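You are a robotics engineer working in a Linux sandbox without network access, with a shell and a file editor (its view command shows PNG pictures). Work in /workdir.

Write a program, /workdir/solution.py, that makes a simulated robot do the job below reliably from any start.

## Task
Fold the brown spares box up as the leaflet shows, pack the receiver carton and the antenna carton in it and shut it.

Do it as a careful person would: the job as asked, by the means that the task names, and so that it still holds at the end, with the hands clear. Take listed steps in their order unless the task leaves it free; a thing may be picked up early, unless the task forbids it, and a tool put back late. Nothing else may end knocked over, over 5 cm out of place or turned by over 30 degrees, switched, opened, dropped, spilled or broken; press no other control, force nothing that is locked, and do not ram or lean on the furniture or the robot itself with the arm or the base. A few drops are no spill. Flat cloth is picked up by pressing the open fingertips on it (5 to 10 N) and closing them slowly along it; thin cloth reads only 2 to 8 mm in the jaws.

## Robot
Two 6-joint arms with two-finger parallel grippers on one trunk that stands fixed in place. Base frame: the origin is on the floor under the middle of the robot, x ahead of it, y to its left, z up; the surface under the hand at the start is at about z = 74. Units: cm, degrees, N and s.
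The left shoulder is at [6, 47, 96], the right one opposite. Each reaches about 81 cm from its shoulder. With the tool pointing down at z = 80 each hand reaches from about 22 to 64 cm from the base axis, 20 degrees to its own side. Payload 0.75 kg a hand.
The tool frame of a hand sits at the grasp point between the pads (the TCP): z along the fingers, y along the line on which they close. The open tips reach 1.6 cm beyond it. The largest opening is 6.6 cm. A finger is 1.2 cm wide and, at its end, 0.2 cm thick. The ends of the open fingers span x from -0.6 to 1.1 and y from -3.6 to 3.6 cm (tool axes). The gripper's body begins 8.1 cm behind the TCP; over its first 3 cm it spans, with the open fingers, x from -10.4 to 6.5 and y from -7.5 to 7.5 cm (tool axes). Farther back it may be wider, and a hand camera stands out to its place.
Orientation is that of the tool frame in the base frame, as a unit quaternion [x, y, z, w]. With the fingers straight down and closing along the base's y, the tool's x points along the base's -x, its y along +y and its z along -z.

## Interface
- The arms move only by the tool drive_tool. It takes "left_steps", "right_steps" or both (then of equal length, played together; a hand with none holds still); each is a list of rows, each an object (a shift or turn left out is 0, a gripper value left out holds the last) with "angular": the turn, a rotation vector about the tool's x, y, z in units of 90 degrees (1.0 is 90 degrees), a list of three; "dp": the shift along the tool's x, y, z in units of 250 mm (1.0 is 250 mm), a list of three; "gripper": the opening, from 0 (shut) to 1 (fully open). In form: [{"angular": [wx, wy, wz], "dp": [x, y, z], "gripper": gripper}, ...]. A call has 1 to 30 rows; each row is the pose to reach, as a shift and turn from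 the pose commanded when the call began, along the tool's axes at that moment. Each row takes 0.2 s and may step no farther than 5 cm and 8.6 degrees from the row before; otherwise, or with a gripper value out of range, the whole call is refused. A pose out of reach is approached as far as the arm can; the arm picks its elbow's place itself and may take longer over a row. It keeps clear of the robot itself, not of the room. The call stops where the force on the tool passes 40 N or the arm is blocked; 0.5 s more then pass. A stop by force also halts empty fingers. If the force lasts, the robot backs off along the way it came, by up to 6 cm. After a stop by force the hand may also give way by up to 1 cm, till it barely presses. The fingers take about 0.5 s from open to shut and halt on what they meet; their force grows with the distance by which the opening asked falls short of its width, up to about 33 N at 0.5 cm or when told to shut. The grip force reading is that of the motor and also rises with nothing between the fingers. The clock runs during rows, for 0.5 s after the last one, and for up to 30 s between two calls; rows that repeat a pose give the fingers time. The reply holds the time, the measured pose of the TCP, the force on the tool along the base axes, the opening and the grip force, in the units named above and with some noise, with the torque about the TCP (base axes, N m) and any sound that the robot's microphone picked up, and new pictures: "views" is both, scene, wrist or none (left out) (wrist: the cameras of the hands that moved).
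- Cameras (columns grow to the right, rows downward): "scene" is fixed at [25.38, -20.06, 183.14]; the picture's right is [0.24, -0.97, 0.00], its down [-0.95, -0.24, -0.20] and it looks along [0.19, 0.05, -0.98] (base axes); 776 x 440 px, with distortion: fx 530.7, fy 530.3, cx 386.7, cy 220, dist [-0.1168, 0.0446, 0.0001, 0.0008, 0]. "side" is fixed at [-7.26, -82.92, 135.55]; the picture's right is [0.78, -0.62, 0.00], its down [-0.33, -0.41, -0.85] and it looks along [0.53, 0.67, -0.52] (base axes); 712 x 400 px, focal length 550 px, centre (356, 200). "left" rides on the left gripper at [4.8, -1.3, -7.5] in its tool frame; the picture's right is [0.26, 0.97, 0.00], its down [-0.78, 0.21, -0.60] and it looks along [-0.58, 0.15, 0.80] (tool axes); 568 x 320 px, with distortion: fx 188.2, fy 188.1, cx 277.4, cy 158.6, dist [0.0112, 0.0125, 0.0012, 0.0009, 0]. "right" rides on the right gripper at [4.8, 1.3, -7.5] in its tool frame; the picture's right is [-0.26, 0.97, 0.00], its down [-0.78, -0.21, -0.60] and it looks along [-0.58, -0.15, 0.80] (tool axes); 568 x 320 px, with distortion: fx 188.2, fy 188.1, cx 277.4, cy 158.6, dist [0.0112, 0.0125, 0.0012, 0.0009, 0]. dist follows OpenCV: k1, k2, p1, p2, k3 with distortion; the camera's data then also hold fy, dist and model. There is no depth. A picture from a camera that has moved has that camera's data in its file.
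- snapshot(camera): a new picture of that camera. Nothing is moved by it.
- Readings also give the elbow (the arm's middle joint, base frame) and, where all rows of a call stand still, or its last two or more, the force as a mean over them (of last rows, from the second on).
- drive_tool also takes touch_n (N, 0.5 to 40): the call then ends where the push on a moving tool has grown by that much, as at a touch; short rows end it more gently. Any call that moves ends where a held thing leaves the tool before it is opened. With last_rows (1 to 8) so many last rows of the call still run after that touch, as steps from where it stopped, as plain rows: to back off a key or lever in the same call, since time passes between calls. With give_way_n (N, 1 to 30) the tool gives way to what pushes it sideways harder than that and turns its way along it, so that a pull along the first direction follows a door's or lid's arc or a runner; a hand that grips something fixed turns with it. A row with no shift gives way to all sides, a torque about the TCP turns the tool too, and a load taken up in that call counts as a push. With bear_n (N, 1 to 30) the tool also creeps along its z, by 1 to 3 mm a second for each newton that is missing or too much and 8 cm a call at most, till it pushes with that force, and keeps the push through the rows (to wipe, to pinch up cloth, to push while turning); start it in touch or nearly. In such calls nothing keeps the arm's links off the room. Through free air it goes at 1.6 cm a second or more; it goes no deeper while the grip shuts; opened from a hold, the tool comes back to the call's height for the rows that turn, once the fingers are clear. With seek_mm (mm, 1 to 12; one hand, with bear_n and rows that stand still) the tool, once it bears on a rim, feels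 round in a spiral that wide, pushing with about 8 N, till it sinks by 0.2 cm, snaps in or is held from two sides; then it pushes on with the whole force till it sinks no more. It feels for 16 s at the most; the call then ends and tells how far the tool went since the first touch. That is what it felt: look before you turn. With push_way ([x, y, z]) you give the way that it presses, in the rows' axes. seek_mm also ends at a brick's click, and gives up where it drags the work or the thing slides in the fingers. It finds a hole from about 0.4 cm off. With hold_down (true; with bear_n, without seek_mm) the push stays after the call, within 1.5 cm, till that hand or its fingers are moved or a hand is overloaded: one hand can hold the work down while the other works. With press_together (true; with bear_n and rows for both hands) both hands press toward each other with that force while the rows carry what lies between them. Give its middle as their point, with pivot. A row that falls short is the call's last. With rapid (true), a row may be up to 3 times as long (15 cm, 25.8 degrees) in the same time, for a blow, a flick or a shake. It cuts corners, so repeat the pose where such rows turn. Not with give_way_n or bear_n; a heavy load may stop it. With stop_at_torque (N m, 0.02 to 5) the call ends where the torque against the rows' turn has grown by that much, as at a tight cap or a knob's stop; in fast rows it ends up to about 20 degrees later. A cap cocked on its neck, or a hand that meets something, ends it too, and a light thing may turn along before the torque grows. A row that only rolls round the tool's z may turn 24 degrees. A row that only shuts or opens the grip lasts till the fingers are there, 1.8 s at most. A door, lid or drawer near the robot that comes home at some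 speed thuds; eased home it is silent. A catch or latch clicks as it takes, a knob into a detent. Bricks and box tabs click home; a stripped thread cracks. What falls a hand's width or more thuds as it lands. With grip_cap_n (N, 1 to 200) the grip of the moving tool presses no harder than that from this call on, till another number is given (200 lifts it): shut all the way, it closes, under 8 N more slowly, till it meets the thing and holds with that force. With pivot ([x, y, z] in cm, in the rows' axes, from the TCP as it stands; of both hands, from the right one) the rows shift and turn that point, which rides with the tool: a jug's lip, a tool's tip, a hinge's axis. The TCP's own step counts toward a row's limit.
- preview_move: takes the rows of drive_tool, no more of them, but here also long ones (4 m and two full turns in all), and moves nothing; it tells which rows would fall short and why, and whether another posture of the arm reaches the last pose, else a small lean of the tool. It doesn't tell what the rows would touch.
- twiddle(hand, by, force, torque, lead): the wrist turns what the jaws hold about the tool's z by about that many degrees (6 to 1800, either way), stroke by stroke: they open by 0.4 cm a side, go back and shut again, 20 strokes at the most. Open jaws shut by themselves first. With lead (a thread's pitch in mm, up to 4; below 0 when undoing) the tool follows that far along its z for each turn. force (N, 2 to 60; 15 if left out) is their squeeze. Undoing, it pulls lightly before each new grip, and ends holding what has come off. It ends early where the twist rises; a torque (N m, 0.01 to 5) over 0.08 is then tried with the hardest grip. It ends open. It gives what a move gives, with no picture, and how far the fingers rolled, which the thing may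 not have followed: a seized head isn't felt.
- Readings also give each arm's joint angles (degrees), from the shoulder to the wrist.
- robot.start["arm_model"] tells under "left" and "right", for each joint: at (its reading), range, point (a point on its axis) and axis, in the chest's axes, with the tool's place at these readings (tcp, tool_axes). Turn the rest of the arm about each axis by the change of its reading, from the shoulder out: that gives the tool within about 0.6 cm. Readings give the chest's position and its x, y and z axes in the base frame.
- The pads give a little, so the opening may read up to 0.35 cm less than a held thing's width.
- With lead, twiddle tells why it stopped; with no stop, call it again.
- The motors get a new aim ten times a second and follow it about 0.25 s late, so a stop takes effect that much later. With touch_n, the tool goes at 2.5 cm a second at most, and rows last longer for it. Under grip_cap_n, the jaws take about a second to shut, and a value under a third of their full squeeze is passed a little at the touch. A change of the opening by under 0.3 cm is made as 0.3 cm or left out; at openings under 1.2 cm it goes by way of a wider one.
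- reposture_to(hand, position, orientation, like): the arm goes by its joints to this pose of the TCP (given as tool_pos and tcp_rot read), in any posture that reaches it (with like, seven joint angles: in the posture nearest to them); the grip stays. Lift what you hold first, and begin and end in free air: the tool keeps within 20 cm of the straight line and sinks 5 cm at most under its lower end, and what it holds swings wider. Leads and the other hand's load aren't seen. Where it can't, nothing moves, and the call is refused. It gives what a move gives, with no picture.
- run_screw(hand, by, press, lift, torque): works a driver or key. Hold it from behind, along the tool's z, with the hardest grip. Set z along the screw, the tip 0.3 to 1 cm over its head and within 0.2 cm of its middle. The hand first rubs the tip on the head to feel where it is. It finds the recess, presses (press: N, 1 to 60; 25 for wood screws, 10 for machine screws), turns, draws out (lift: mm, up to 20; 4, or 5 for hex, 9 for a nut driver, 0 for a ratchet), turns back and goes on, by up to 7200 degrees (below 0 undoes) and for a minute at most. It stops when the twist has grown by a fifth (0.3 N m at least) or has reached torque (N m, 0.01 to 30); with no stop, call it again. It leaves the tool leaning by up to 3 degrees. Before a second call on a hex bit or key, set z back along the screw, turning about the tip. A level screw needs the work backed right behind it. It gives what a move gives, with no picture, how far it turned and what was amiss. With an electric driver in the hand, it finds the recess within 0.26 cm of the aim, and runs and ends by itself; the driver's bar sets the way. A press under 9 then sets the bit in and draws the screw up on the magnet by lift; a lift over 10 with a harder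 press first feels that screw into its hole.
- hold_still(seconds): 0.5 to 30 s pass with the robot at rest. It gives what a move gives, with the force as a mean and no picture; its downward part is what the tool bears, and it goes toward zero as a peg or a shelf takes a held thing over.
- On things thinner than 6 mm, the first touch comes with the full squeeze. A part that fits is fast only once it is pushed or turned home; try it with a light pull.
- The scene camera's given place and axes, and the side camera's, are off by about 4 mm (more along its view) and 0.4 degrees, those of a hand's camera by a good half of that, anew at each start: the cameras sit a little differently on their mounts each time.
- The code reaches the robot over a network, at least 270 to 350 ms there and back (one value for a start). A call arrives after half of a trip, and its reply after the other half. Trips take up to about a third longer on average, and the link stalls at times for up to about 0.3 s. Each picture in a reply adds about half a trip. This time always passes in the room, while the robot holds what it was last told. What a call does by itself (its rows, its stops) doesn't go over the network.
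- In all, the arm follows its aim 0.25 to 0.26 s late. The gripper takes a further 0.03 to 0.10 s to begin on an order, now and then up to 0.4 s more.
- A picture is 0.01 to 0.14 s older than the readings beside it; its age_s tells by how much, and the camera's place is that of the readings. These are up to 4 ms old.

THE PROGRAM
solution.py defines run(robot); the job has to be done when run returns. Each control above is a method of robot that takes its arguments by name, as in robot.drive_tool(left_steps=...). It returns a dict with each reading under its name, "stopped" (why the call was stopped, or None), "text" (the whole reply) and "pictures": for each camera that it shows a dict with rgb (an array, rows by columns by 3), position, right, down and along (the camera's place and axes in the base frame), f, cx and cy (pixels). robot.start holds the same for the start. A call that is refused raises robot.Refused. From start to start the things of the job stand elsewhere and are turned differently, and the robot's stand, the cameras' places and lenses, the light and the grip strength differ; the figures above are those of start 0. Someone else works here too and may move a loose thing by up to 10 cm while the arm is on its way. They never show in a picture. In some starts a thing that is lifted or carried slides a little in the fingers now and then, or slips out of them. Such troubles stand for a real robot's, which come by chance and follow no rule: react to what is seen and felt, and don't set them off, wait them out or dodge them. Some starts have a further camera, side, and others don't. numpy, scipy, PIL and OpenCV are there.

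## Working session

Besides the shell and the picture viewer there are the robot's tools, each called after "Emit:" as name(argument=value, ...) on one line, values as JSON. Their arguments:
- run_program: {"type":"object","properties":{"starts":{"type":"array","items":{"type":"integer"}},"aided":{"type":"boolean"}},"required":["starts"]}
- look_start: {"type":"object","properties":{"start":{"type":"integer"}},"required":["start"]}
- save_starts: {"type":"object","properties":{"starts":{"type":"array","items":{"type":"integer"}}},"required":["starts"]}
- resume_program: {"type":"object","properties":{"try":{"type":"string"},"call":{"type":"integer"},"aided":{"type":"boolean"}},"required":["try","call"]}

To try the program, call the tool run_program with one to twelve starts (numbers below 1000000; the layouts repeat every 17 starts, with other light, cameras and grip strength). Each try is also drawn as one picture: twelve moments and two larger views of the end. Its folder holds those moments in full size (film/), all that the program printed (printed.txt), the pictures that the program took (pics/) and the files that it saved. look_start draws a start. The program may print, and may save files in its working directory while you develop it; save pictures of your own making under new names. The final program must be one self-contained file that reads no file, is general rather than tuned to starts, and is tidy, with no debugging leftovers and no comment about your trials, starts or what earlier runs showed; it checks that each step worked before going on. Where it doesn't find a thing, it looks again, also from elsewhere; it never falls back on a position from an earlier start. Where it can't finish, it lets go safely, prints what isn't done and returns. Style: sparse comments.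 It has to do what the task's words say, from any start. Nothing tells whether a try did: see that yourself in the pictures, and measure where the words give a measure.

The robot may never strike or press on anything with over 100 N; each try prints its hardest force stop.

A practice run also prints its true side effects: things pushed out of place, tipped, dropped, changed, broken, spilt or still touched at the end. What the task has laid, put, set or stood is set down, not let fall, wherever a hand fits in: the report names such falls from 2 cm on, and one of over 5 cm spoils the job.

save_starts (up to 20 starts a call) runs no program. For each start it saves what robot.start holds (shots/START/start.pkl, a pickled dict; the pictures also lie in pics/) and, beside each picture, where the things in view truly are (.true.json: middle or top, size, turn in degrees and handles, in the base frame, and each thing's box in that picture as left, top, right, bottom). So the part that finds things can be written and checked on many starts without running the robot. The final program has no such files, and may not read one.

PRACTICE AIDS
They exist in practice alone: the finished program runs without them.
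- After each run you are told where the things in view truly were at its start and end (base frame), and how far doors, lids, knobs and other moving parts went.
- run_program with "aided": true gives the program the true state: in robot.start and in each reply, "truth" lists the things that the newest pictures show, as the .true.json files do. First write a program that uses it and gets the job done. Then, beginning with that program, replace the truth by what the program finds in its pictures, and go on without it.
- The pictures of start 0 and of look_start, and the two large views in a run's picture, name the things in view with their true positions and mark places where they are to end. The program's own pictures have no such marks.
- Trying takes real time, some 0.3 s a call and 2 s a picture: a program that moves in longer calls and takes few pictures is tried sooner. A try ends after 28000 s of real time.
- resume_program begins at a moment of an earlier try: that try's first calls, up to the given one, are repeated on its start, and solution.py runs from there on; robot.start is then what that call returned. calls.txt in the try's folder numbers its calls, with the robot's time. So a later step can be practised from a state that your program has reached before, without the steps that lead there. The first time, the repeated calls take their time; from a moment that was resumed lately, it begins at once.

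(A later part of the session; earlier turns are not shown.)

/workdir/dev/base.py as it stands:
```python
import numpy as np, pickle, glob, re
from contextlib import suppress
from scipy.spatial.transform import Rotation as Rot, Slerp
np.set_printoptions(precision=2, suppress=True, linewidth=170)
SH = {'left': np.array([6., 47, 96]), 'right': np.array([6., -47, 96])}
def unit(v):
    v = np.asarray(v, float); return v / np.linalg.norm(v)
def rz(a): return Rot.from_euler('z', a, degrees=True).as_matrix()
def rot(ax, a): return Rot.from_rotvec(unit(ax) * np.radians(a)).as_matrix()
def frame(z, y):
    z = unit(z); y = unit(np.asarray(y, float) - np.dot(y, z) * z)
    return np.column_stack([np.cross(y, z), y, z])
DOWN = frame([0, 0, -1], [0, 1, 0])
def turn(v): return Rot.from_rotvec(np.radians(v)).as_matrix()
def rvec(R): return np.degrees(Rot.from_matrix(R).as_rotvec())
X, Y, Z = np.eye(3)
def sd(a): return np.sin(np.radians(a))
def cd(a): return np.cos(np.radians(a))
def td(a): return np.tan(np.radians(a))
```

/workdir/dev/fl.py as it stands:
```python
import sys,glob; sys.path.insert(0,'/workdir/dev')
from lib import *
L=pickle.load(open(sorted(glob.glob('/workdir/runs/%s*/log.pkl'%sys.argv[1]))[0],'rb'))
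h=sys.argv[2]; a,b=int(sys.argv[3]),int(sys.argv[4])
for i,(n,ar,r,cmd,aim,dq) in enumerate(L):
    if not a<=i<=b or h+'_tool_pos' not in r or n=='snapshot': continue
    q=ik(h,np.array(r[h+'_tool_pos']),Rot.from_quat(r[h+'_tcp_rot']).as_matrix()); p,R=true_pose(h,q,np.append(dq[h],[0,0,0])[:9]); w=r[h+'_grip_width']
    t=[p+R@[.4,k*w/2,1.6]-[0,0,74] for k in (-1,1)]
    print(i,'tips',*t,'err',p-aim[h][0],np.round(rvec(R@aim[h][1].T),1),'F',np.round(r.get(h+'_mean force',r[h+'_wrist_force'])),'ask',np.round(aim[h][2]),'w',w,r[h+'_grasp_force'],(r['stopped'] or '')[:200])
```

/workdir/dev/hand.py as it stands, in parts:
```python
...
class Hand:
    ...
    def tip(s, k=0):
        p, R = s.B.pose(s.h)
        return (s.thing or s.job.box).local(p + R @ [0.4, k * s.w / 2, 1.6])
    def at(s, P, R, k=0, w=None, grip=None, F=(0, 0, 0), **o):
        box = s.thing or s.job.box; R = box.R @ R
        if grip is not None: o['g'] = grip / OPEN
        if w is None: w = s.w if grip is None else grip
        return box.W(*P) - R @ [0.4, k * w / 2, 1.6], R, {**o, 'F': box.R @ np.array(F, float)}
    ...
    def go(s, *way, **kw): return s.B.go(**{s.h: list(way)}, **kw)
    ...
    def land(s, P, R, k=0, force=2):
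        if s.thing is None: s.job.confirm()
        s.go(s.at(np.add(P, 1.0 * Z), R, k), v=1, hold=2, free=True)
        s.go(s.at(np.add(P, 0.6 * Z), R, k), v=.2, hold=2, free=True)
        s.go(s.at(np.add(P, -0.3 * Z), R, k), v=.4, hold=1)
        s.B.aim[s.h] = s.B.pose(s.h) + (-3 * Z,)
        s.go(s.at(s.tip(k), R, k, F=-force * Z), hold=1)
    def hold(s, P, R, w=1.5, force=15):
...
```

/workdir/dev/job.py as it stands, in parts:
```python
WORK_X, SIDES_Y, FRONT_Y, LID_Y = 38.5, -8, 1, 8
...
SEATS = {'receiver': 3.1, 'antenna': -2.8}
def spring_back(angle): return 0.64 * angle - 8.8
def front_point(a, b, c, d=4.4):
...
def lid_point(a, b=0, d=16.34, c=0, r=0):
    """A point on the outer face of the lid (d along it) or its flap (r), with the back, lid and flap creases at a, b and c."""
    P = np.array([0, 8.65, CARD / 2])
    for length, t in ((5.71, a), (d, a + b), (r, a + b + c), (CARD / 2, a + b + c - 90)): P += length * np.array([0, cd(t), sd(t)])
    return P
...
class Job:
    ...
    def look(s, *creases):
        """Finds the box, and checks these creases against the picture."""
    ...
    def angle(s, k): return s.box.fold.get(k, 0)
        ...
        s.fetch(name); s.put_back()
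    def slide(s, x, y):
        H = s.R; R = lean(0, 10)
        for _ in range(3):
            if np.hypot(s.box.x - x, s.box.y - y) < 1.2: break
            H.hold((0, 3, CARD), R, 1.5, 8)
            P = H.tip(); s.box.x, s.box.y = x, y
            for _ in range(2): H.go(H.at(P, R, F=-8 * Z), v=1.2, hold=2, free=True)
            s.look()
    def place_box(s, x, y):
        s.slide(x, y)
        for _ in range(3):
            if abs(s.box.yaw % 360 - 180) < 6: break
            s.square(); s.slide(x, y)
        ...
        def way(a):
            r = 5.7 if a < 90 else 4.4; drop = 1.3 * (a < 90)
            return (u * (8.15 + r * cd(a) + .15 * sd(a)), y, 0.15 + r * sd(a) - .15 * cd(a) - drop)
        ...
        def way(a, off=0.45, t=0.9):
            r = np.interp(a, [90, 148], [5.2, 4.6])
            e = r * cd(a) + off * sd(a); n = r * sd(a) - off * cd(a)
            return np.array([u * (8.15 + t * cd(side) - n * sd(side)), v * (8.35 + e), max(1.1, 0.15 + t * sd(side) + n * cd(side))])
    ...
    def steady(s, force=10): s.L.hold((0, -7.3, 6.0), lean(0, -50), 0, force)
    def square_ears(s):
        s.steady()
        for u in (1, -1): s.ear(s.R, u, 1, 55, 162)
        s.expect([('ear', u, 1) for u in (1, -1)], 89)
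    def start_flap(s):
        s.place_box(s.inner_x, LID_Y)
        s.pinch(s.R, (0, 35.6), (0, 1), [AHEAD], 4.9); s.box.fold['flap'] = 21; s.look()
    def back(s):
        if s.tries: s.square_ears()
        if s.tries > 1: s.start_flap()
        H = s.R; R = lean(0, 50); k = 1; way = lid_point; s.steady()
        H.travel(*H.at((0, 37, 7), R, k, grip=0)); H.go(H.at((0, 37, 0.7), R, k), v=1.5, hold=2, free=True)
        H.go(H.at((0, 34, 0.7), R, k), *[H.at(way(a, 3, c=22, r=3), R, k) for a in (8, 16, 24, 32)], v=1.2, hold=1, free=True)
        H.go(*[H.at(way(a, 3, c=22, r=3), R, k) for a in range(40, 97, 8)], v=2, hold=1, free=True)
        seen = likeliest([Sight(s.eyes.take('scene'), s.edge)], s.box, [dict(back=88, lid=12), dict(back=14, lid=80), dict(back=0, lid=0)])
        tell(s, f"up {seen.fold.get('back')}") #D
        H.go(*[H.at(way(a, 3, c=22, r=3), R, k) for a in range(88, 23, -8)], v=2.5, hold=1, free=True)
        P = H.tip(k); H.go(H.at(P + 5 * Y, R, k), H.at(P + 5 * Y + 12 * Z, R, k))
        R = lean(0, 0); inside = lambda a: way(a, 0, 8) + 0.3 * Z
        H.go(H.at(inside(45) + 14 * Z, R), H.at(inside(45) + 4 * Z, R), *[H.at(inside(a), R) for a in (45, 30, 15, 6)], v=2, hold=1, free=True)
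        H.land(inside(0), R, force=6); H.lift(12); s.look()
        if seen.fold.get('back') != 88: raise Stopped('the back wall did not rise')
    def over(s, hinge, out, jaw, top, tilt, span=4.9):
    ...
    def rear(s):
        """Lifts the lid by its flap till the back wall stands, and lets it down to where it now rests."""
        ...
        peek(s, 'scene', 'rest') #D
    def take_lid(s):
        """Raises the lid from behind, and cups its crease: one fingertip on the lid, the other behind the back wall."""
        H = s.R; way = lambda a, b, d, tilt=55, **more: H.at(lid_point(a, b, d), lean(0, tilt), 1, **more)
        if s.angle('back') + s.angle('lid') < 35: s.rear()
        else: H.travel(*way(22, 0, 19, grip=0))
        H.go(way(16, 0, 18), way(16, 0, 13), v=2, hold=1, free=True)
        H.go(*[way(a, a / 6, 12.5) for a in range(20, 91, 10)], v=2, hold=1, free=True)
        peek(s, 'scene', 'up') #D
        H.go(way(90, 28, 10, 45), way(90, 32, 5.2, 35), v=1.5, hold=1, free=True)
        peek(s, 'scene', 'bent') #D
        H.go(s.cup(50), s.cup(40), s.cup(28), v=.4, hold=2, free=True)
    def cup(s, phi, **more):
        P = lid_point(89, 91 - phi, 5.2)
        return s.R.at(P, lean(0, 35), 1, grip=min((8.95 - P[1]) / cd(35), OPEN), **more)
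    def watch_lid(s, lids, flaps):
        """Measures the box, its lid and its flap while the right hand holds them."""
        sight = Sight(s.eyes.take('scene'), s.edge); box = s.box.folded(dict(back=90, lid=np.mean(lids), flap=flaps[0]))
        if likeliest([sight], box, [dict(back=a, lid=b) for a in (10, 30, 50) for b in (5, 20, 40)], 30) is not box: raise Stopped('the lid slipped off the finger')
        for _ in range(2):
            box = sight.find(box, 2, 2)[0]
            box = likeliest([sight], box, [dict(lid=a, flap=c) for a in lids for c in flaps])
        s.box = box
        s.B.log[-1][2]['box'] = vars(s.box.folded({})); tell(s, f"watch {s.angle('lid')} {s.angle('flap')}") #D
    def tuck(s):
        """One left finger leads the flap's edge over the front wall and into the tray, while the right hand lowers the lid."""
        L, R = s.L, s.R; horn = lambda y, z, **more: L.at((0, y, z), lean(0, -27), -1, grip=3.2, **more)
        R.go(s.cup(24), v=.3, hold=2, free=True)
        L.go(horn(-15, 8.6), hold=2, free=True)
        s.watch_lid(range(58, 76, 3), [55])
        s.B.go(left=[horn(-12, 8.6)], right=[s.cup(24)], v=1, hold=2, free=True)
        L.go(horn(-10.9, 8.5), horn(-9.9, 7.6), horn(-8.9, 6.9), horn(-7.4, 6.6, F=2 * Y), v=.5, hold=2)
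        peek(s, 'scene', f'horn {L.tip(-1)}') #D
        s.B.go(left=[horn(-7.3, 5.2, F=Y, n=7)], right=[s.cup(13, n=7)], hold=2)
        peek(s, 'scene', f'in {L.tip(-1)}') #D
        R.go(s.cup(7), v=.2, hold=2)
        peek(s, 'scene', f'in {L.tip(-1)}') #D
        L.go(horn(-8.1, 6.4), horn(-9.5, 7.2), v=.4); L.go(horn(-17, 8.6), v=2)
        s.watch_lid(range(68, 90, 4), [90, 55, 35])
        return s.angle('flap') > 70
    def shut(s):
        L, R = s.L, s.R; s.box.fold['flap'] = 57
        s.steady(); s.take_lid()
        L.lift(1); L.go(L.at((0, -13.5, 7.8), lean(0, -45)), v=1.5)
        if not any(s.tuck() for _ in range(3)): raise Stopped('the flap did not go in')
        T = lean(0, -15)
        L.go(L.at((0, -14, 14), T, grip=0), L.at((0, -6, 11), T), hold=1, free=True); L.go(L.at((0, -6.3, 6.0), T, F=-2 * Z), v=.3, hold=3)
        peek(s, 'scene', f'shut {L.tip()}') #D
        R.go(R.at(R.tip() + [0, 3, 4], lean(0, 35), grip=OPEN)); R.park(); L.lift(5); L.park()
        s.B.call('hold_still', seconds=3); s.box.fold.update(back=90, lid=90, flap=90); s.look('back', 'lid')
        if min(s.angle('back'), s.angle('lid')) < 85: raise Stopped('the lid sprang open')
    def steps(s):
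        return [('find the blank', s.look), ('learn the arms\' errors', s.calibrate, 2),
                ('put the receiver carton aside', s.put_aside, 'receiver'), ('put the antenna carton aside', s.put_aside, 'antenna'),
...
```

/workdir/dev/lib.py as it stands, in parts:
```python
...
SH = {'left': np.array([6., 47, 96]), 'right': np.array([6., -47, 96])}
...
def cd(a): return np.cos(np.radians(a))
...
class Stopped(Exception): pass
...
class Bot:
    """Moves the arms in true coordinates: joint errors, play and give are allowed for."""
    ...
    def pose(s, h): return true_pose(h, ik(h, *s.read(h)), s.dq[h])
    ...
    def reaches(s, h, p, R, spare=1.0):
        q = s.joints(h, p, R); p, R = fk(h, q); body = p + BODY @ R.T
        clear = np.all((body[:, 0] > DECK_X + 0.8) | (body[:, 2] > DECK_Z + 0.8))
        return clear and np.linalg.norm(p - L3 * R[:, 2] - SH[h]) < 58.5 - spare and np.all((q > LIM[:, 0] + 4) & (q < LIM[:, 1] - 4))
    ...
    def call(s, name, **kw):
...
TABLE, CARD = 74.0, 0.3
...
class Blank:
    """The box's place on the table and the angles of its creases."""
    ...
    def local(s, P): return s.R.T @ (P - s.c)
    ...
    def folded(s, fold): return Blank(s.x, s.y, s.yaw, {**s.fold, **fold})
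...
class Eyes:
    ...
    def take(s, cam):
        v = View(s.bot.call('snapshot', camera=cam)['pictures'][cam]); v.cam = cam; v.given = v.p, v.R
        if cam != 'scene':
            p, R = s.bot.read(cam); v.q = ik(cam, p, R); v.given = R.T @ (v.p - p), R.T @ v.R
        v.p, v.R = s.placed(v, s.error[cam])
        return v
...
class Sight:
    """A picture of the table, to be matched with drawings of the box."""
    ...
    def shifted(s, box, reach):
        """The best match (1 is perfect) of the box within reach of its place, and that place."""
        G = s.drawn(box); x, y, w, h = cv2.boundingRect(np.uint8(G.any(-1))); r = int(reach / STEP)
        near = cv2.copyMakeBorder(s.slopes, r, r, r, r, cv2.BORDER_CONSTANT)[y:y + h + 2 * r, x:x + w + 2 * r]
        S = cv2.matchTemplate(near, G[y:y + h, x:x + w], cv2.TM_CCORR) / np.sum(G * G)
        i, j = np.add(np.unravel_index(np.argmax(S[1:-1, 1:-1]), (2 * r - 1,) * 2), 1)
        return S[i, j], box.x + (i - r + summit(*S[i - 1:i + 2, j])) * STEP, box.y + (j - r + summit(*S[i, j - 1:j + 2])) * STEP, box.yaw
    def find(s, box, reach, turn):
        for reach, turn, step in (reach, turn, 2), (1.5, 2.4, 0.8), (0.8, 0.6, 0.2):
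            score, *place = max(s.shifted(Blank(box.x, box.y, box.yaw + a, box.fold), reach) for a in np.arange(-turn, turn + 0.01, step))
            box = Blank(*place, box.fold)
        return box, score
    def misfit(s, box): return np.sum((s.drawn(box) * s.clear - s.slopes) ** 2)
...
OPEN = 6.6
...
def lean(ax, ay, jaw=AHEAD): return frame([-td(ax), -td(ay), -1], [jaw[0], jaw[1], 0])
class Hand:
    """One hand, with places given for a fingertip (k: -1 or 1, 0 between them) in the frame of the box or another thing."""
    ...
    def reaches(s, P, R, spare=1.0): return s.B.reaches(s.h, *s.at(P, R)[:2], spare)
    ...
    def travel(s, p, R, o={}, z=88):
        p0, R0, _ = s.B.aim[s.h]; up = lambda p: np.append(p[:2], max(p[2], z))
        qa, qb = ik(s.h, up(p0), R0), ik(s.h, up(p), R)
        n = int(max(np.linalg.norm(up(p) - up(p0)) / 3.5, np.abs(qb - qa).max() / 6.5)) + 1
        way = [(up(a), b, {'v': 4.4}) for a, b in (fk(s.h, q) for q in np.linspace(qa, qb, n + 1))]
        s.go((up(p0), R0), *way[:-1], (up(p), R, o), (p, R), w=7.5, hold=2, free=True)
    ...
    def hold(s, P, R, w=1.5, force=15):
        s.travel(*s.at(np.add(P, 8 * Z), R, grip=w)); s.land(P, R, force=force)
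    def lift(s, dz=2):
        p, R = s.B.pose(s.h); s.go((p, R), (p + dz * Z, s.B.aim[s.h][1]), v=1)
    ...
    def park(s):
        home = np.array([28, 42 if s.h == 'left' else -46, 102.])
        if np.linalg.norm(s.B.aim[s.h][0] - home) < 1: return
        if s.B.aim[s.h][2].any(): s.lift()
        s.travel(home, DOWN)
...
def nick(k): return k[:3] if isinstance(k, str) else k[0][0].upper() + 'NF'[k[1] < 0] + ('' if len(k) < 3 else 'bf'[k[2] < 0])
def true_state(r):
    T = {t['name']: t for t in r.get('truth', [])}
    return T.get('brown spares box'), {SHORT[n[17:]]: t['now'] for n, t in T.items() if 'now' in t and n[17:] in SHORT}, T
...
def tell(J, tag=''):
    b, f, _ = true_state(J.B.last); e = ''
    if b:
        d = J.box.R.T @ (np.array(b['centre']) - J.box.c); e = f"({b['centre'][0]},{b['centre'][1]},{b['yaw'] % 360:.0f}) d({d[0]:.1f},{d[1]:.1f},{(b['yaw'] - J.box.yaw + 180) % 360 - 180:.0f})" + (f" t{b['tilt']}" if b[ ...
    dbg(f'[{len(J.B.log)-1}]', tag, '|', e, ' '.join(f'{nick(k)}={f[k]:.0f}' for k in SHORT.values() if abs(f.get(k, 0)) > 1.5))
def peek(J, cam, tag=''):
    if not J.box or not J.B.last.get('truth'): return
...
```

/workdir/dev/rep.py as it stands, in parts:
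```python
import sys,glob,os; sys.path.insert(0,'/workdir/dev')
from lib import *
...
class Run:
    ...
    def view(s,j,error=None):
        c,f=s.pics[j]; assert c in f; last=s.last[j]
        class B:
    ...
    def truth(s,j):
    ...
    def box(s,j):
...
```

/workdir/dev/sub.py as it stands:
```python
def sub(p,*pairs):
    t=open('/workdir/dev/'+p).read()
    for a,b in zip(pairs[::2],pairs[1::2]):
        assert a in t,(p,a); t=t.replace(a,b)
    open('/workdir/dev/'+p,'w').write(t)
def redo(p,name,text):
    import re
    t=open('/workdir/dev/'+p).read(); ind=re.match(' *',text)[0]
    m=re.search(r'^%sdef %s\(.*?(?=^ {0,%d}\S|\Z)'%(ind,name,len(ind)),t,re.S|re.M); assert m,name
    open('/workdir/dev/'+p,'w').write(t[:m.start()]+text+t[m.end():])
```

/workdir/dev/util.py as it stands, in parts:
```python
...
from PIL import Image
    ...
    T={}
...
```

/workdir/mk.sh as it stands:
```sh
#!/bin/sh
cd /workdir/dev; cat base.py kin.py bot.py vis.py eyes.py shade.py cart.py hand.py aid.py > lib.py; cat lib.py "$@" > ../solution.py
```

```bash
cd /workdir && python3 - <<'E'
import sys; sys.path.insert(0,'/workdir/dev')
from sub import sub, redo
sub('hand.py', """        s.B.aim[s.h] = s.B.pose(s.h) + (-3 * Z,)
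        s.go(s.at(s.tip(k), R, k, F=-force * Z), hold=1)""", """        s.B.aim[s.h] = s.B.pose(s.h) + (-3 * Z,)
        s.go(*[s.at(s.tip(k), R, k, F=-f * Z) for f in (3, force)], hold=1)""")
E
for h in right left; do python3 dev/fl.py 064_start27 $h 693 712; done; echo; python3 dev/fl.py 064_start22 right 617 636; python3 dev/fl.py 063_start26 right 693 712;  python3 dev/fl.py 062_start18 right 783 802; python3 dev/rep.py 064_start27 3 703 705 707 710 713 719
```

```text
693 tips [38.99  2.35 10.53] [38.99  2.35 10.53] err [ 0.23 -0.    0.18] [ 0.1 -0.3 -0.3] F [-5. -7.  3.] ask [0. 0. 0.] w 0.0 26.0 
695 tips [38.48 -0.29  5.27] [38.62  4.4   8.59] err [-0.18  0.26  0.15] [0.3 0.2 0.1] F [-5. -6.  4.] ask [0. 0. 0.] w 5.75 0.9 
696 tips [38.47 -0.27  5.25] [38.6   4.42  8.57] err [-0.19  0.28  0.13] [0.3 0.1 0.2] F [-4. -7.  5.] ask [0. 0. 0.] w 5.75 0.4 
697 tips [38.48 -0.25  5.25] [38.61  4.44  8.57] err [-0.18  0.3   0.13] [0.3 0.1 0.2] F [-4. -4.  3.] ask [0. 0. 0.] w 5.75 0.4 
698 tips [38.5 -0.4  4.7] [38.62  4.54  8.19] err [-0.16  0.2   0.04] [0.2 0.1 0.3] F [-5. -6.  4.] ask [0. 0. 0.] w 6.05 0.4 
699 tips [38.5  -0.38  4.67] [38.62  4.56  8.16] err [-0.16  0.22  0.01] [0.2 0.1 0.3] F [-4. -5.  4.] ask [0. 0. 0.] w 6.05 0.5 
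701 tips [38.58 -0.43  4.56] [38.73  4.53  8.01] err [ 0.    0.09 -0.11] [-0.2 -0.1  0.3] F [1. 1. 2.] ask [0. 0. 0.] w 6.05 0.1 
702 tips [38.63 -0.47  4.69] [38.78  4.49  8.15] err [0.05 0.04 0.02] [-0.1 -0.2  0.1] F [-0. -3.  6.] ask [0. 0. 0.] w 6.05 0.6 
704 tips [38.64 -0.34  4.13] [38.85  4.83  7.86] err [0.07 0.08 0.64] [ 0.7 -0.1 -0.4] F [-6. -7.  9.] ask [0. 0. 0.] w 6.38 0.1 
706 tips [38.73 -0.11  4.03] [38.92  5.05  7.81] err [0.15 0.24 1.13] [ 1.2 -0.2 -0.3] F [-6. -9. 12.] ask [0. 0. 0.] w 6.4 0.9 
708 tips [38.73 -0.05  3.71] [38.94  5.11  7.49] err [0.16 0.3  0.81] [ 1.1 -0.3 -0.4] F [-4. -3.  9.] ask [0. 0. 0.] w 6.4 1.9 
709 tips [38.7  -0.18  3.3 ] [38.9   4.99  7.03] err [0.13 0.19 0.38] [ 0.8 -0.2 -0.4] F [-2. -2.  4.] ask [0. 0. 0.] w 6.38 0.4 
711 tips [38.68 -0.2   3.24] [38.88  4.98  6.96] err [0.11 0.17 0.32] [ 0.6 -0.1 -0.3] F [-0. -2.  4.] ask [0. 0. 0.] w 6.38 1.2 
712 tips [38.61 -0.29  3.  ] [38.8   4.88  6.68] err [0.04 0.08 0.06] [ 0.4 -0.1 -0.2] F [-1. -1.  2.] ask [0. 0. 0.] w 6.35 0.2 
693 tips [39.16 15.46  5.78] [39.16 15.46  5.78] err [ 0.02 -0.05 -0.05] [-0.2  0.2  0. ] F [ 0.  1. 12.] ask [  0.   0. -10.] w 0.0 25.2 
695 tips [39.17 15.46  5.76] [39.17 15.46  5.76] err [ 0.04 -0.05 -0.07] [-0.1  0.2  0. ] F [ 0. -0. 11.] ask [  0.   0. -10.] w 0.0 25.7 
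696 tips [39.32 15.43  6.69] [39.32 15.43  6.69] err [ 0.16 -0.04 -0.06] [ 0.1 -0.4 -0.6] F [ 4. -2. -6.] ask [0. 0. 0.] w 0.0 25.6 
697 tips [39.41 21.75  7.85] [39.41 21.75  7.85] err [ 0.12 -0.11  0.05] [-0.4  0.2 -0.1] F [ 4. -2. -5.] ask [0. 0. 0.] w 0.0 26.0 
698 tips [39.31 21.83  7.83] [39.31 21.83  7.83] err [ 0.03 -0.04  0.03] [-0.2  0.2 -0.2] F [ 3. -2. -4.] ask [0. 0. 0.] w 0.0 25.6 
699 tips [39.66 23.4   8.68] [39.76 26.23  7.21] err [0.33 0.04 0.07] [-0.5 -0.4 -0.2] F [-0.  1. -4.] ask [0. 0. 0.] w 3.2 0.0 
701 tips [39.4  20.57  8.61] [39.49 23.42  7.16] err [0.09 0.1  0.01] [ 0.1 -0.2  0.3] F [-5.  3.  1.] ask [0. 0. 0.] w 3.2 0.0 
702 tips [39.24 16.04  6.54] [39.32 18.85  5.12] err [ 0.1   0.15 -0.04] [0.3 0.3 0.2] F [-5.  6. -0.] ask [-0. -2.  0.] w 3.15 0.0 
704 tips [39.33 15.66  5.23] [39.43 18.46  3.8 ] err [ 0.19 -0.13  0.04] [-0.  -0.1 -0.1] F [1. 2. 1.] ask [-0. -1.  0.] w 3.15 0.0 
706 tips [39.36 15.68  5.15] [39.46 18.49  3.72] err [ 0.22 -0.11 -0.04] [ 0.1 -0.2 -0.1] F [ 2.  1. -0.] ask [-0. -1.  0.] w 3.15 0.0 
708 tips [38.94 18.28  6.77] [39.02 21.09  5.36] err [-0.27  0.28 -0.41] [0.3 0.7 0.1] F [ 6. -2. -4.] ask [0. 0. 0.] w 3.15 0.1 
709 tips [39.32 25.16  8.62] [39.41 28.    7.16] err [-0.14 -0.3   0.01] [-0.2  0.5 -0.2] F [ 4. -2. -3.] ask [0. 0. 0.] w 3.2 0.1 
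711 tips [39.15 14.91 11.08] [39.15 14.91 11.08] err [-0.13  0.04  0.08] [ 0.3  0.2 -0.4] F [-5.  5.  0.] ask [0. 0. 0.] w 0.0 25.5 
712 tips [39.14 14.89  6.27] [39.14 14.89  6.27] err [-0.16 -0.27  0.27] [-0.4  0.1 -0.1] F [-2.  0. 11.] ask [ 0.  0. -2.] w 0.0 25.8 

617 tips [40.09  2.1  10.81] [40.09  2.1  10.81] err [ 0.25 -0.06  0.45] [ 0.4 -0.3  0.2] F [-5. -8.  4.] ask [0. 0. 0.] w 0.0 21.9 
619 tips [39.88 -0.37  5.38] [39.65  4.33  8.73] err [-0.11  0.38  0.27] [ 0.5 -0.1 -0.3] F [-5. -6.  5.] ask [0. 0. 0.] w 5.78 0.9 
620 tips [39.88 -0.36  5.37] [39.65  4.34  8.72] err [-0.11  0.39  0.26] [ 0.5 -0.1 -0.3] F [-5. -6.  4.] ask [0. 0. 0.] w 5.78 0.9 
621 tips [39.89 -0.34  5.36] [39.66  4.36  8.72] err [-0.1   0.41  0.25] [ 0.6 -0.1 -0.2] F [-4. -5.  4.] ask [0. 0. 0.] w 5.78 0.8 
622 tips [39.81 -0.52  4.72] [39.57  4.45  8.22] err [-0.17  0.29  0.07] [ 0.1  0.2 -0.1] F [-5. -6.  4.] ask [0. 0. 0.] w 6.09 0.8 
623 tips [39.81 -0.5   4.7 ] [39.57  4.47  8.2 ] err [-0.17  0.31  0.05] [ 0.1  0.2 -0.1] F [-5. -6.  4.] ask [0. 0. 0.] w 6.08 0.2 
625 tips [39.86 -0.56  4.61] [39.57  4.42  8.1 ] err [-0.24  0.37 -0.05] [ 0.  -0.1  0.4] F [3. 4. 2.] ask [0. 0. 0.] w 6.09 0.9 
626 tips [39.91 -0.63  4.63] [39.62  4.35  8.13] err [-0.19  0.3  -0.02] [ 0.  -0.1  0.4] F [1. 2. 4.] ask [0. 0. 0.] w 6.1 0.6 
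628 tips [39.96 -0.85  4.04] [39.7   4.42  7.75] err [-0.11  0.04  0.55] [0.1 0.2 0.2] F [-7. -7.  9.] ask [0. 0. 0.] w 6.45 0.8 
630 tips [40.07 -0.62  3.63] [39.78  4.64  7.38] err [-0.02  0.21  0.73] [ 0.5 -0.2  0.2] F [-6. -5.  9.] ask [0. 0. 0.] w 6.46 1.2 
632 tips [40.1  -0.64  3.24] [39.8   4.59  6.96] err [0.   0.18 0.33] [ 0.3 -0.3  0.3] F [-0.  0.  6.] ask [0. 0. 0.] w 6.42 0.6 
633 tips [40.1  -0.63  3.22] [39.8   4.6   6.95] err [0.01 0.18 0.31] [ 0.5 -0.2  0.4] F [0. 0. 5.] ask [0. 0. 0.] w 6.43 0.5 
635 tips [40.08 -0.68  3.15] [39.78  4.55  6.87] err [-0.01  0.14  0.24] [ 0.3 -0.2  0.4] F [ 0. -1.  4.] ask [0. 0. 0.] w 6.42 0.8 
636 tips [40.08 -0.77  2.92] [39.79  4.46  6.6 ] err [-0.01  0.05 -0.01] [ 0.1 -0.1  0.3] F [-1. -1.  2.] ask [0. 0. 0.] w 6.4 0.1 
693 tips [38.64  3.17 10.54] [38.64  3.17 10.54] err [0.2  0.26 0.18] [ 0.6 -0.3 -0.3] F [-4. -8.  4.] ask [0. 0. 0.] w 0.0 26.2 
695 tips [37.88  0.21  5.25] [38.14  4.91  8.55] err [-0.38  0.24  0.12] [0.  0.3 0.2] F [-5. -6.  4.] ask [0. 0. 0.] w 5.75 0.0 
696 tips [37.95  0.28  5.27] [38.22  4.98  8.6 ] err [-0.31  0.3   0.15] [0.3 0.1 0. ] F [-3. -6.  6.] ask [0. 0. 0.] w 5.76 1.1 
697 tips [37.96  0.31  5.28] [38.23  5.    8.6 ] err [-0.3   0.32  0.16] [0.3 0.1 0. ] F [-2. -3.  3.] ask [0. 0. 0.] w 5.75 0.1 
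698 tips [38.2   0.26  5.01] [38.44  5.18  8.52] err [-0.09  0.3   0.36] [ 0.4 -0.5  0.1] F [-2. -2.  4.] ask [0. 0. 0.] w 6.05 0.9 
699 tips [38.2   0.26  4.98] [38.45  5.2   8.5 ] err [-0.09  0.31  0.34] [ 0.4 -0.6 -0.1] F [-1. -1.  4.] ask [0. 0. 0.] w 6.07 0.5 
701 tips [38.21  0.38  4.45] [38.43  5.36  7.91] err [-0.16 -0.01 -0.22] [-0.2  0.2  0.4] F [-5. -6.  4.] ask [0. 0. 0.] w 6.07 0.3 
702 tips [38.33  0.44  4.54] [38.55  5.4   8.  ] err [-0.05  0.04 -0.13] [-0.1 -0.1  0.3] F [-4. -6.  7.] ask [0. 0. 0.] w 6.05 0.5 
704 tips [38.5   0.53  4.05] [38.74  5.71  7.73] err [0.11 0.06 0.55] [ 0.3 -0.2  0. ] F [-3. -4.  6.] ask [0. 0. 0.] w 6.36 0.5 
706 tips [38.57  0.67  3.76] [38.82  5.86  7.47] err [0.18 0.14 0.84] [ 0.5 -0.3 -0.1] F [ -6. -10.  11.] ask [0. 0. 0.] w 6.38 0.7 
708 tips [38.55  0.59  3.22] [38.81  5.8   6.9 ] err [0.16 0.08 0.29] [ 0.2 -0.4 -0.3] F [-3. -3.  5.] ask [0. 0. 0.] w 6.38 0.1 
709 tips [38.55  0.59  3.2 ] [38.81  5.8   6.88] err [0.16 0.08 0.27] [ 0.2 -0.4 -0.3] F [-3. -3.  5.] ask [0. 0. 0.] w 6.38 0.3 
711 tips [38.55  0.59  3.17] [38.81  5.8   6.85] err [0.16 0.08 0.24] [ 0.2 -0.4 -0.3] F [-2. -4.  5.] ask [0. 0. 0.] w 6.38 0.0 
712 tips [38.52  0.52  2.93] [38.78  5.73  6.56] err [ 0.14  0.02 -0.02] [-0.2 -0.2 -0.1] F [-1. -2.  2.] ask [0. 0. 0.] w 6.36 0.1 
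783 tips [39.13  2.23 10.51] [39.13  2.23 10.51] err [ 0.23 -0.03  0.16] [-0.1 -0.2  0.1] F [-5. -9.  4.] ask [0. 0. 0.] w 0.0 21.5 
785 tips [38.58 -0.36  5.45] [38.99  4.3   8.79] err [-0.06  0.26  0.33] [ 0.6  0.3 -0.5] F [-4. -6.  5.] ask [0. 0. 0.] w 5.75 1.1 
786 tips [38.58 -0.33  5.43] [38.99  4.33  8.77] err [-0.06  0.29  0.3 ] [ 0.6  0.4 -0.4] F [-3. -5.  4.] ask [0. 0. 0.] w 5.75 0.9 
787 tips [38.59 -0.32  5.4 ] [38.99  4.34  8.75] err [-0.06  0.3   0.28] [ 0.7  0.3 -0.4] F [-3. -4.  3.] ask [0. 0. 0.] w 5.75 0.3 
788 tips [38.58 -0.5   4.62] [38.95  4.45  8.11] err [-0.09  0.2  -0.04] [0.1 0.2 0.2] F [-4. -5.  5.] ask [0. 0. 0.] w 6.07 0.6 
789 tips [38.58 -0.48  4.6 ] [38.95  4.47  8.09] err [-0.09  0.22 -0.06] [0.1 0.2 0.2] F [-4. -5.  4.] ask [0. 0. 0.] w 6.07 0.4 
791 tips [38.71 -0.49  4.51] [39.01  4.49  7.96] err [ 0.04  0.01 -0.16] [-0.3 -0.6  0.6] F [-3. -4.  4.] ask [0. 0. 0.] w 6.07 0.2 
792 tips [38.77 -0.44  4.6 ] [39.07  4.54  8.06] err [ 0.09  0.06 -0.06] [-0.3 -0.8  0.4] F [-3. -7.  7.] ask [0. 0. 0.] w 6.07 0.2 
794 tips [38.69 -0.17  4.1 ] [39.1   4.97  7.82] err [0.06 0.2  0.6 ] [ 0.9 -0.1 -0.1] F [-1. -1.  6.] ask [0. 0. 0.] w 6.36 0.6 
796 tips [38.7  -0.04  3.76] [39.12  5.11  7.54] err [0.07 0.28 0.86] [ 1.1 -0.2 -0.3] F [-4. -5.  9.] ask [0. 0. 0.] w 6.4 1.2 
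798 tips [38.69 -0.11  3.35] [39.11  5.03  7.07] err [0.05 0.21 0.43] [ 0.7 -0.1 -0.3] F [-2. -3.  6.] ask [0. 0. 0.] w 6.36 0.9 
799 tips [38.69 -0.11  3.34] [39.11  5.03  7.06] err [0.05 0.21 0.42] [ 0.7 -0.1 -0.3] F [-2. -3.  4.] ask [0. 0. 0.] w 6.36 0.8 
801 tips [38.69 -0.11  3.31] [39.11  5.03  7.03] err [0.06 0.21 0.39] [ 0.7 -0.1 -0.3] F [-2. -2.  4.] ask [0. 0. 0.] w 6.36 0.3 
802 tips [38.64 -0.21  3.03] [39.05  4.94  6.71] err [0.01 0.13 0.09] [ 0.5 -0.  -0.2] F [-1. -1.  2.] ask [0. 0. 0.] w 6.34 0.0 
```

View /workdir/a.png

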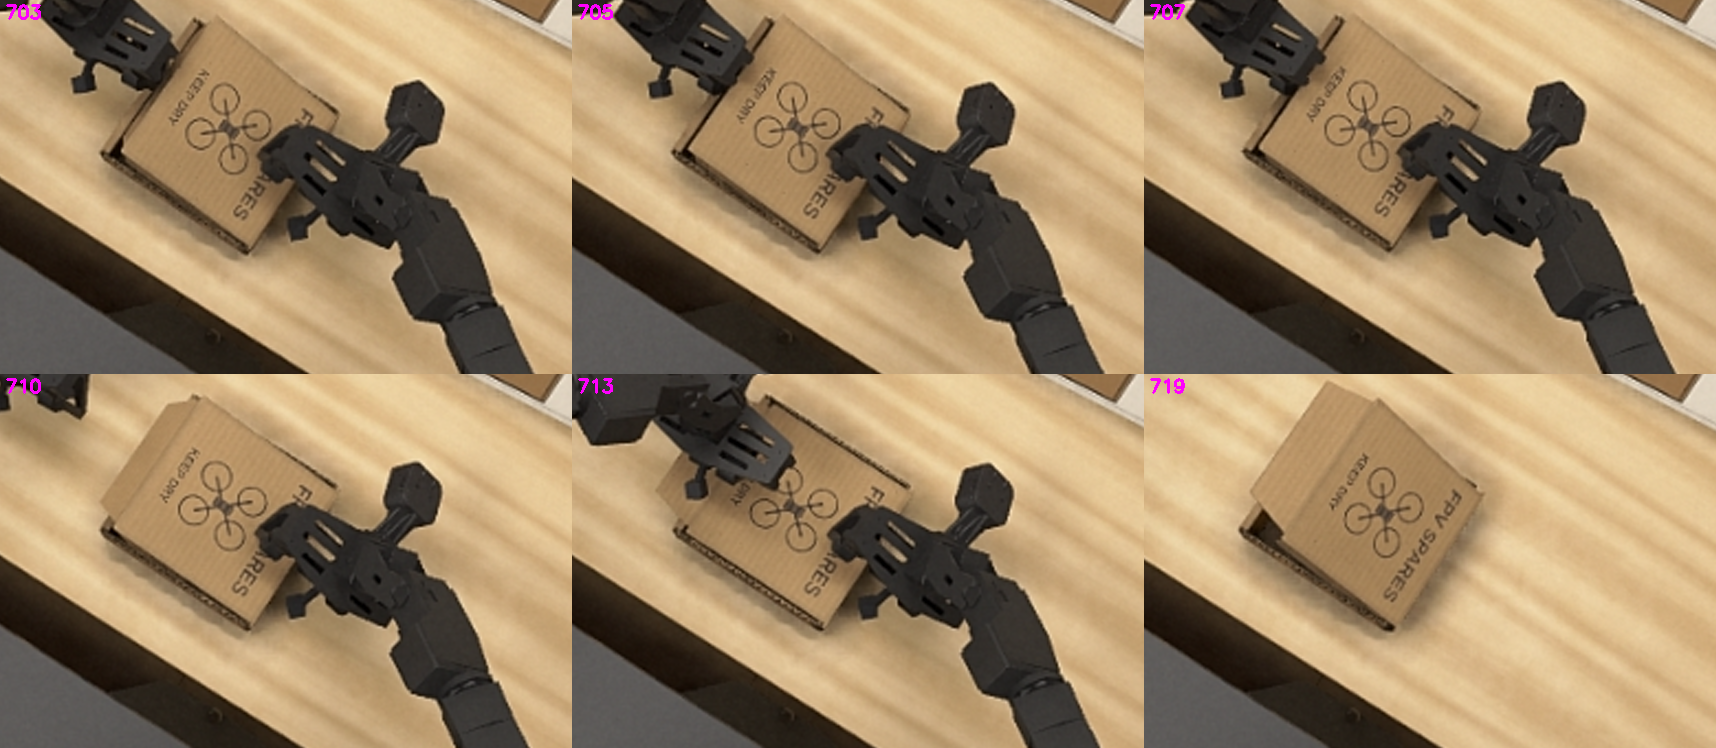

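```bash
cd /workdir && ./mk.sh job.py && cat > dev/t_lid.py <<'E'
import sys,time; sys.path.insert(0,'/workdir/dev')
from rep import *
def best(sight, box, folds, reach=1.5):
    boxes = [Blank(*sight.shifted(b, reach)[1:], b.fold) for b in map(box.folded, folds)]
    m=[sight.misfit(b) for b in boxes]
    return boxes, np.array(m)
for name,calls in (('064_start27',(700,710,719,739,749,762,775,785,803,817)),('064_start22',(624,634,643)),('063_start26',(700,710,719)),('062_start18',(790,800,809)),('062_start23',(834,844,853)),('061_start46',(788,798,807))):
    r=Run(name); edge=list(r.states.values())[-1][6]
    for j in calls:
        v=r.view(j); S=Sight(v,edge); b=r.box(j); t=r.truth(j); t0=time.time()
        folds=[dict(back=89,lid=a,flap=c) for a in range(50,95,4) for c in (10,35,50,62,92)]
        B,m=best(S,b,folds); i=np.argmin(m); M=m.reshape(-1,5)-m.min()
        f=true_state(r.L[j][2])[1]
        print(name,j,'true',{nick(k):round(f[k]) for k in ('back','lid','flap') if k in f},'fit',B[i].fold['lid'],B[i].fold['flap'],'by flap',np.int32(M.min(0)),'d',t and B[i].local(t.c)[:2],f'{time.time()-t0:.1f}s')
E
python3 dev/t_lid.py
```

```text
064_start27 700 true {'bac': 90, 'lid': 62, 'fla': 53} fit 66 62 by flap [22 24  0  0 56] d [ 0.31 -0.46] 2.4s
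064_start27 710 true {'bac': 88, 'lid': 78, 'fla': 64} fit 82 62 by flap [58 51 22  0  6] d [ 0.38 -0.54] 2.5s
064_start27 719 true {'lid': 58, 'fla': 14} fit 50 10 by flap [ 0  8 16 16 64] d [ 0.1 -0.9] 2.4s
064_start27 739 true {'bac': 85, 'lid': 68, 'fla': 14} fit 66 10 by flap [ 0  9  4  9 54] d [ 0.18 -0.94] 2.4s
064_start27 749 true {'bac': 86, 'lid': 76, 'fla': 62} fit 74 62 by flap [50 45 21  0 21] d [ 0.27 -0.67] 2.2s
064_start27 762 true {'bac': 86, 'lid': 75, 'fla': 62} fit 74 62 by flap [40 34  7  0 20] d [ 0.27 -0.79] 2.4s
064_start27 775 true {'bac': 86, 'lid': 74, 'fla': 64} fit 74 62 by flap [39 31 10  0 21] d [ 0.35 -0.83] 2.3s
064_start27 785 true {'lid': 60, 'fla': 64} fit 54 62 by flap [19 14 11  0 48] d [ 0.27 -1.11] 2.2s
064_start27 803 true {'bac': 90, 'lid': 86, 'fla': 42} fit 86 50 by flap [51 13  0 38 28] d [ 0.28 -0.33] 2.3s
064_start27 817 true {'fla': 54} fit 50 62 by flap [ 9  0  2  0 35] d [ 0.34 -0.89] 2.4s
064_start22 624 true {'bac': 90, 'lid': 62, 'fla': 55} fit 66 50 by flap [22 19  0  8 74] d [-0.58 -0.19] 2.5s
064_start22 634 true {'bac': 88, 'lid': 79, 'fla': 95} fit 74 92 by flap [102  89  72  59   0] d [-0.59 -0.07] 2.4s
064_start22 643 true {'lid': 93, 'fla': 87} fit 94 92 by flap [60 55 63 36  0] d [-0.5   0.01] 2.4s
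063_start26 700 true {'bac': 90, 'lid': 60, 'fla': 50} fit 62 50 by flap [20 21  0  7 31] d [-0.3   0.12] 2.4s
063_start26 710 true {'bac': 88, 'lid': 82, 'fla': 94} fit 82 92 by flap [51 46 42 47  0] d [-0.29 -0.02] 2.4s
063_start26 719 true {'fla': 87} fit 94 92 by flap [50 46 47  1  0] d [-0.25 -0.02] 2.6s
062_start18 790 true {'bac': 90, 'lid': 64, 'fla': 54} fit 66 50 by flap [22 31  0  6 48] d [-0.    0.16] 2.7s
062_start18 800 true {'bac': 89, 'lid': 79, 'fla': 96} fit 78 92 by flap [66 57 50 55  0] d [-0.02  0.15] 2.6s
062_start18 809 true {'fla': 87} fit 94 92 by flap [39 42 43  1  0] d [0.14 0.16] 2.7s
062_start23 834 true {'bac': 90, 'lid': 63, 'fla': 54} fit 58 62 by flap [32  9  0  0  4] d [0.23 0.61] 2.5s
062_start23 844 true {'bac': 90, 'lid': 78, 'fla': 97} fit 82 92 by flap [40 40 50 42  0] d [0.1 0.4] 2.5s
062_start23 853 true {'lid': 94, 'fla': 86} fit 94 62 by flap [38 52 14  0  1] d [0.07 0.31] 2.5s
061_start46 788 true {'bac': 90, 'lid': 60, 'fla': 57} fit 62 62 by flap [18 26  8  0 24] d [ 0.18 -0.05] 2.3s
061_start46 798 true {'bac': 90, 'lid': 77, 'fla': 97} fit 78 92 by flap [47 38 38 38  0] d [ 0.14 -0.07] 2.3s
061_start46 807 true {'lid': 94, 'fla': 86} fit 94 92 by flap [50 43 59  3  0] d [ 0.1  -0.16] 2.3s
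```

```bash
cd /workdir && cp dev/job.py dev/job_064.py && python3 - <<'E'
import sys; sys.path.insert(0,'/workdir/dev')
from sub import sub, redo
sub('job.py', "def spring_back(angle)", """LID_STATES = [dict(back=a, lid=b, flap=57) for a in (0, 15, 30, 45) for b in (0, 15, 30)]
LID_STATES += [dict(back=a, lid=b, flap=c) for a in (83, 89) for b in range(50, 95, 4) for c in (0, 18, 35, 50, 62) if c <= 9 * (90 - b)]
LID_STATES += [dict(back=89, lid=b, flap=92) for b in range(74, 95, 4)]
def spring_back(angle)""")
redo('job.py','take_lid','''    def take_lid(s):
        """Raises the lid from behind, and cups its crease: one fingertip on the lid, the other behind the back wall."""
        H = s.R; way = lambda a, b, d, tilt=55, **more: H.at(lid_point(a, b, d), lean(0, tilt), 1, **more)
        if s.angle('back') > 60:
            H.travel(*s.cup(28, [0, 3, 2])); H.go(s.cup(28, [0, 2, 0]), s.cup(28), v=.4, hold=2, free=True)
            return
        s.steady()
        if s.angle('back') + s.angle('lid') < 35: s.rear()
        else: H.travel(*way(22, 0, 19, grip=0))
        H.go(way(16, 0, 18), way(16, 0, 13), v=2, hold=1, free=True)
        H.go(*[way(a, a / 6, 12.5) for a in range(20, 91, 10)], v=2, hold=1, free=True)
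        peek(s, 'scene', 'up') #D
        H.go(way(90, 28, 10, 45), way(90, 32, 5.2, 35), v=1.5, hold=1, free=True)
        peek(s, 'scene', 'bent') #D
        H.go(s.cup(50), s.cup(40), s.cup(28), v=.4, hold=2, free=True)
        s.L.lift(1); s.L.go(s.L.at((0, -13.5, 7.8), lean(0, -45)), v=1.5); s.L.go(s.horn(-15, 8.6), hold=2, free=True)
''')
redo('job.py','cup','''    def cup(s, gap, shift=0, **more):
        """The right hand's pose that holds the back wall upright and the lid open by so many degrees."""
        P = lid_point(89, 91 - gap, 5.2)
        return s.R.at(P + shift, lean(0, 35), 1, grip=min((8.95 - P[1]) / cd(35), OPEN), **more)
    def horn(s, y, z, **more):
        """The left hand's pose in which the back of one finger stands upright, like a shoehorn."""
        return s.L.at((0, y, z), lean(0, -27), -1, grip=3.2, **more)
''')
redo('job.py','watch_lid','''    def watch_lid(s):
        """Measures the box's place together with the angles of its lid and flap; tells whether the flap is inside."""
        sight = Sight(s.eyes.take('scene'), s.edge)
        boxes = [Blank(*sight.shifted(b, 2)[1:], b.fold) for b in map(s.box.folded, LID_STATES)]
        fits = [sight.misfit(b) + 15 * (b.fold['flap'] > 90) for b in boxes]
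        s.box = sight.find(boxes[np.argmin(fits)], 2, 2)[0]
        s.B.log[-1][2]['box'] = vars(s.box.folded({})); tell(s, f"watch {s.angle('back')} {s.angle('lid')} {s.angle('flap')} in by {min(fits[:-6]) - min(fits[-6:]):.0f}") #D
        return s.angle('flap') > 90
''')
redo('job.py','tuck','''    def tuck(s):
        """One left finger leads the flap's edge over the front wall and into the tray, while the right hand lowers the lid."""
        L, R, horn = s.L, s.R, s.horn
        R.go(s.cup(24), v=.3, hold=2, free=True)
        if s.watch_lid(): return True
        if s.angle('back') < 60: raise Stopped('the lid slipped off the finger')
        s.B.go(left=[horn(-12, 8.6)], right=[s.cup(24)], v=1, hold=2, free=True)
        L.go(horn(-10.9, 8.5), horn(-9.9, 7.6), horn(-8.9, 6.9), horn(-7.4, 6.6, F=2 * Y), v=.5, hold=2)
        peek(s, 'scene', f'horn {L.tip(-1)}') #D
        s.B.go(left=[horn(-7.3, 5.2, F=Y, n=7)], right=[s.cup(13, n=7)], hold=2)
        for force in 0, 4, 8, 12:
            R.go(s.cup(7, F=-force * Z), v=.2, hold=2)
            peek(s, 'scene', f'in {force} {L.tip(-1)} {R.tip(1)}') #D
            if R.tip(1)[2] < 7.2: break
        L.go(horn(-8.1, 6.4), horn(-9.5, 7.2), v=.4); L.go(horn(-17, 8.6), v=2)
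        peek(s, 'left', 'out') #D
        return s.watch_lid()
''')
redo('job.py','shut','''    def shut(s):
        L, R = s.L, s.R; T = lean(0, -15)
        if not (s.tries and s.watch_lid()):
            if s.angle('back') > 60: L.travel(*s.horn(-17, 8.6))
            s.take_lid()
            if not any(s.tuck() for _ in range(3)): raise Stopped('the flap did not go in')
        L.travel(*L.at((0, -14, 14), T, grip=0)); L.go(L.at((0, -6, 11), T), hold=1, free=True)
        L.go(L.at((0, -6.3, 6.0), T, F=-2 * Z), v=.3, hold=3)
        peek(s, 'scene', f'shut {L.tip()}') #D
        if R.tip()[2] < 12: R.go(R.at(R.tip() + [0, 3, 4], lean(0, 35), grip=OPEN))
        R.park(); L.lift(5); L.park(); s.B.call('hold_still', seconds=3)
        if not s.watch_lid() or s.angle('lid') < 85: raise Stopped('the lid sprang open')
''')
redo('job.py','slide','''    def slide(s, x, y):
        """Draws the box over the table under one hand; the left one hands it over where the right one can't reach it."""
        for _ in range(4):
            if np.hypot(s.box.x - x, s.box.y - y) < 1.2: break
            H, P, R, goal = s.R, (0, 3, CARD), lean(0, 10), (x, y)
            if not H.reaches(P, R, 0): H, P, R, goal = s.L, (0, -1.5, CARD), lean(0, -10), (x, max(y, 0))
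            H.hold(P, R, 1.5, 8)
            P = H.tip(); s.box.x, s.box.y = goal
            for _ in range(2): H.go(H.at(P, R, F=-8 * Z), v=1.2, hold=2, free=True)
            s.look()
''')
sub('job.py', """        if s.tries: s.square_ears()
        if s.tries > 1: s.start_flap()
        H = s.R; R = lean(0, 50); k = 1; way = lid_point; s.steady()""", """        if s.tries: s.place_box(s.inner_x, LID_Y); s.square_ears()
        if s.tries > 1: s.start_flap()
        H = s.R; R = lean(0, 50); k = 1; way = lid_point; before = s.box.c; s.steady(12)""",
"""        if seen.fold.get('back') != 88: raise""", """        if np.linalg.norm(s.box.c - before) > 3: raise Stopped('the tray slid away')
        if seen.fold.get('back') != 88: raise""")
E
./mk.sh job.py; python3 - <<'E'
import sys; sys.path.insert(0,'/workdir/dev')
from lib import *
# reach of the right hand at the slide's hold point for the start layouts
class Rb: start={h+k:v for h in SH for k,v in (('_tool_pos',[30,0,100]),('_tcp_rot',[0,1,0,0]),('_grip_width',6.6))}
class J: pass
J.B=Bot(Rb)
for i,(x,y,a) in enumerate([(45.5,-20.2,205),(31.5,-18,202),(47.4,-14.1,196),(37.5,-23.3,169),(47.3,-31.6,166),(49.6,-15.7,179),(40.8,-3.2,145),(46,-11.4,185),(35.1,-14.1,196),(33.4,-16.7,155),(40.5,1.8,164),(39.7,-22,168),(33.3,-8.1,145),(42,-10.6,151),(34.6,-10.9,158),(38.7,-27.5,165),(35.4,-11.6,152),(38.5,8,180),(40,9,180),(40,11,180),(34,14,180),(38,23,180),(57,-15,180),(60,-15,180),(28,-40,180),(24,-20,180)]):
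    J.box=Blank(x,y,a); print(i,(x,y),[Hand(J,'right').reaches((0,3,CARD),lean(0,10),sp) for sp in (0,1,2)],Hand(J,'left').reaches((0,-1.5,CARD),lean(0,-10),0))
E
```

```text
0 (45.5, -20.2) [np.True_, np.True_, np.True_] False
1 (31.5, -18) [np.True_, np.True_, np.True_] False
2 (47.4, -14.1) [np.True_, np.True_, np.True_] False
3 (37.5, -23.3) [np.True_, np.True_, np.True_] False
4 (47.3, -31.6) [np.True_, np.True_, np.True_] False
5 (49.6, -15.7) [np.True_, np.True_, np.True_] False
6 (40.8, -3.2) [np.True_, np.True_, np.True_] False
7 (46, -11.4) [np.True_, np.True_, np.True_] False
8 (35.1, -14.1) [np.True_, np.True_, np.True_] False
9 (33.4, -16.7) [np.True_, np.True_, np.True_] False
10 (40.5, 1.8) [np.True_, np.True_, np.True_] True
11 (39.7, -22) [np.True_, np.True_, np.True_] False
12 (33.3, -8.1) [np.True_, np.True_, np.True_] False
13 (42, -10.6) [np.True_, np.True_, np.True_] False
14 (34.6, -10.9) [np.True_, np.True_, np.True_] False
15 (38.7, -27.5) [np.True_, np.True_, np.True_] False
16 (35.4, -11.6) [np.True_, np.True_, np.True_] False
17 (38.5, 8) [np.True_, np.False_, np.False_] True
18 (40, 9) [np.False_, np.False_, np.False_] True
19 (40, 11) [np.False_, np.False_, np.False_] True
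20 (34, 14) [np.False_, np.False_, np.False_] True
21 (38, 23) [np.False_, np.False_, np.False_] True
22 (57, -15) [np.True_, np.True_, np.False_] False
23 (60, -15) [np.False_, np.False_, np.False_] False
24 (28, -40) [np.True_, np.True_, np.True_] False
25 (24, -20) [np.False_, np.False_, np.False_] False
```

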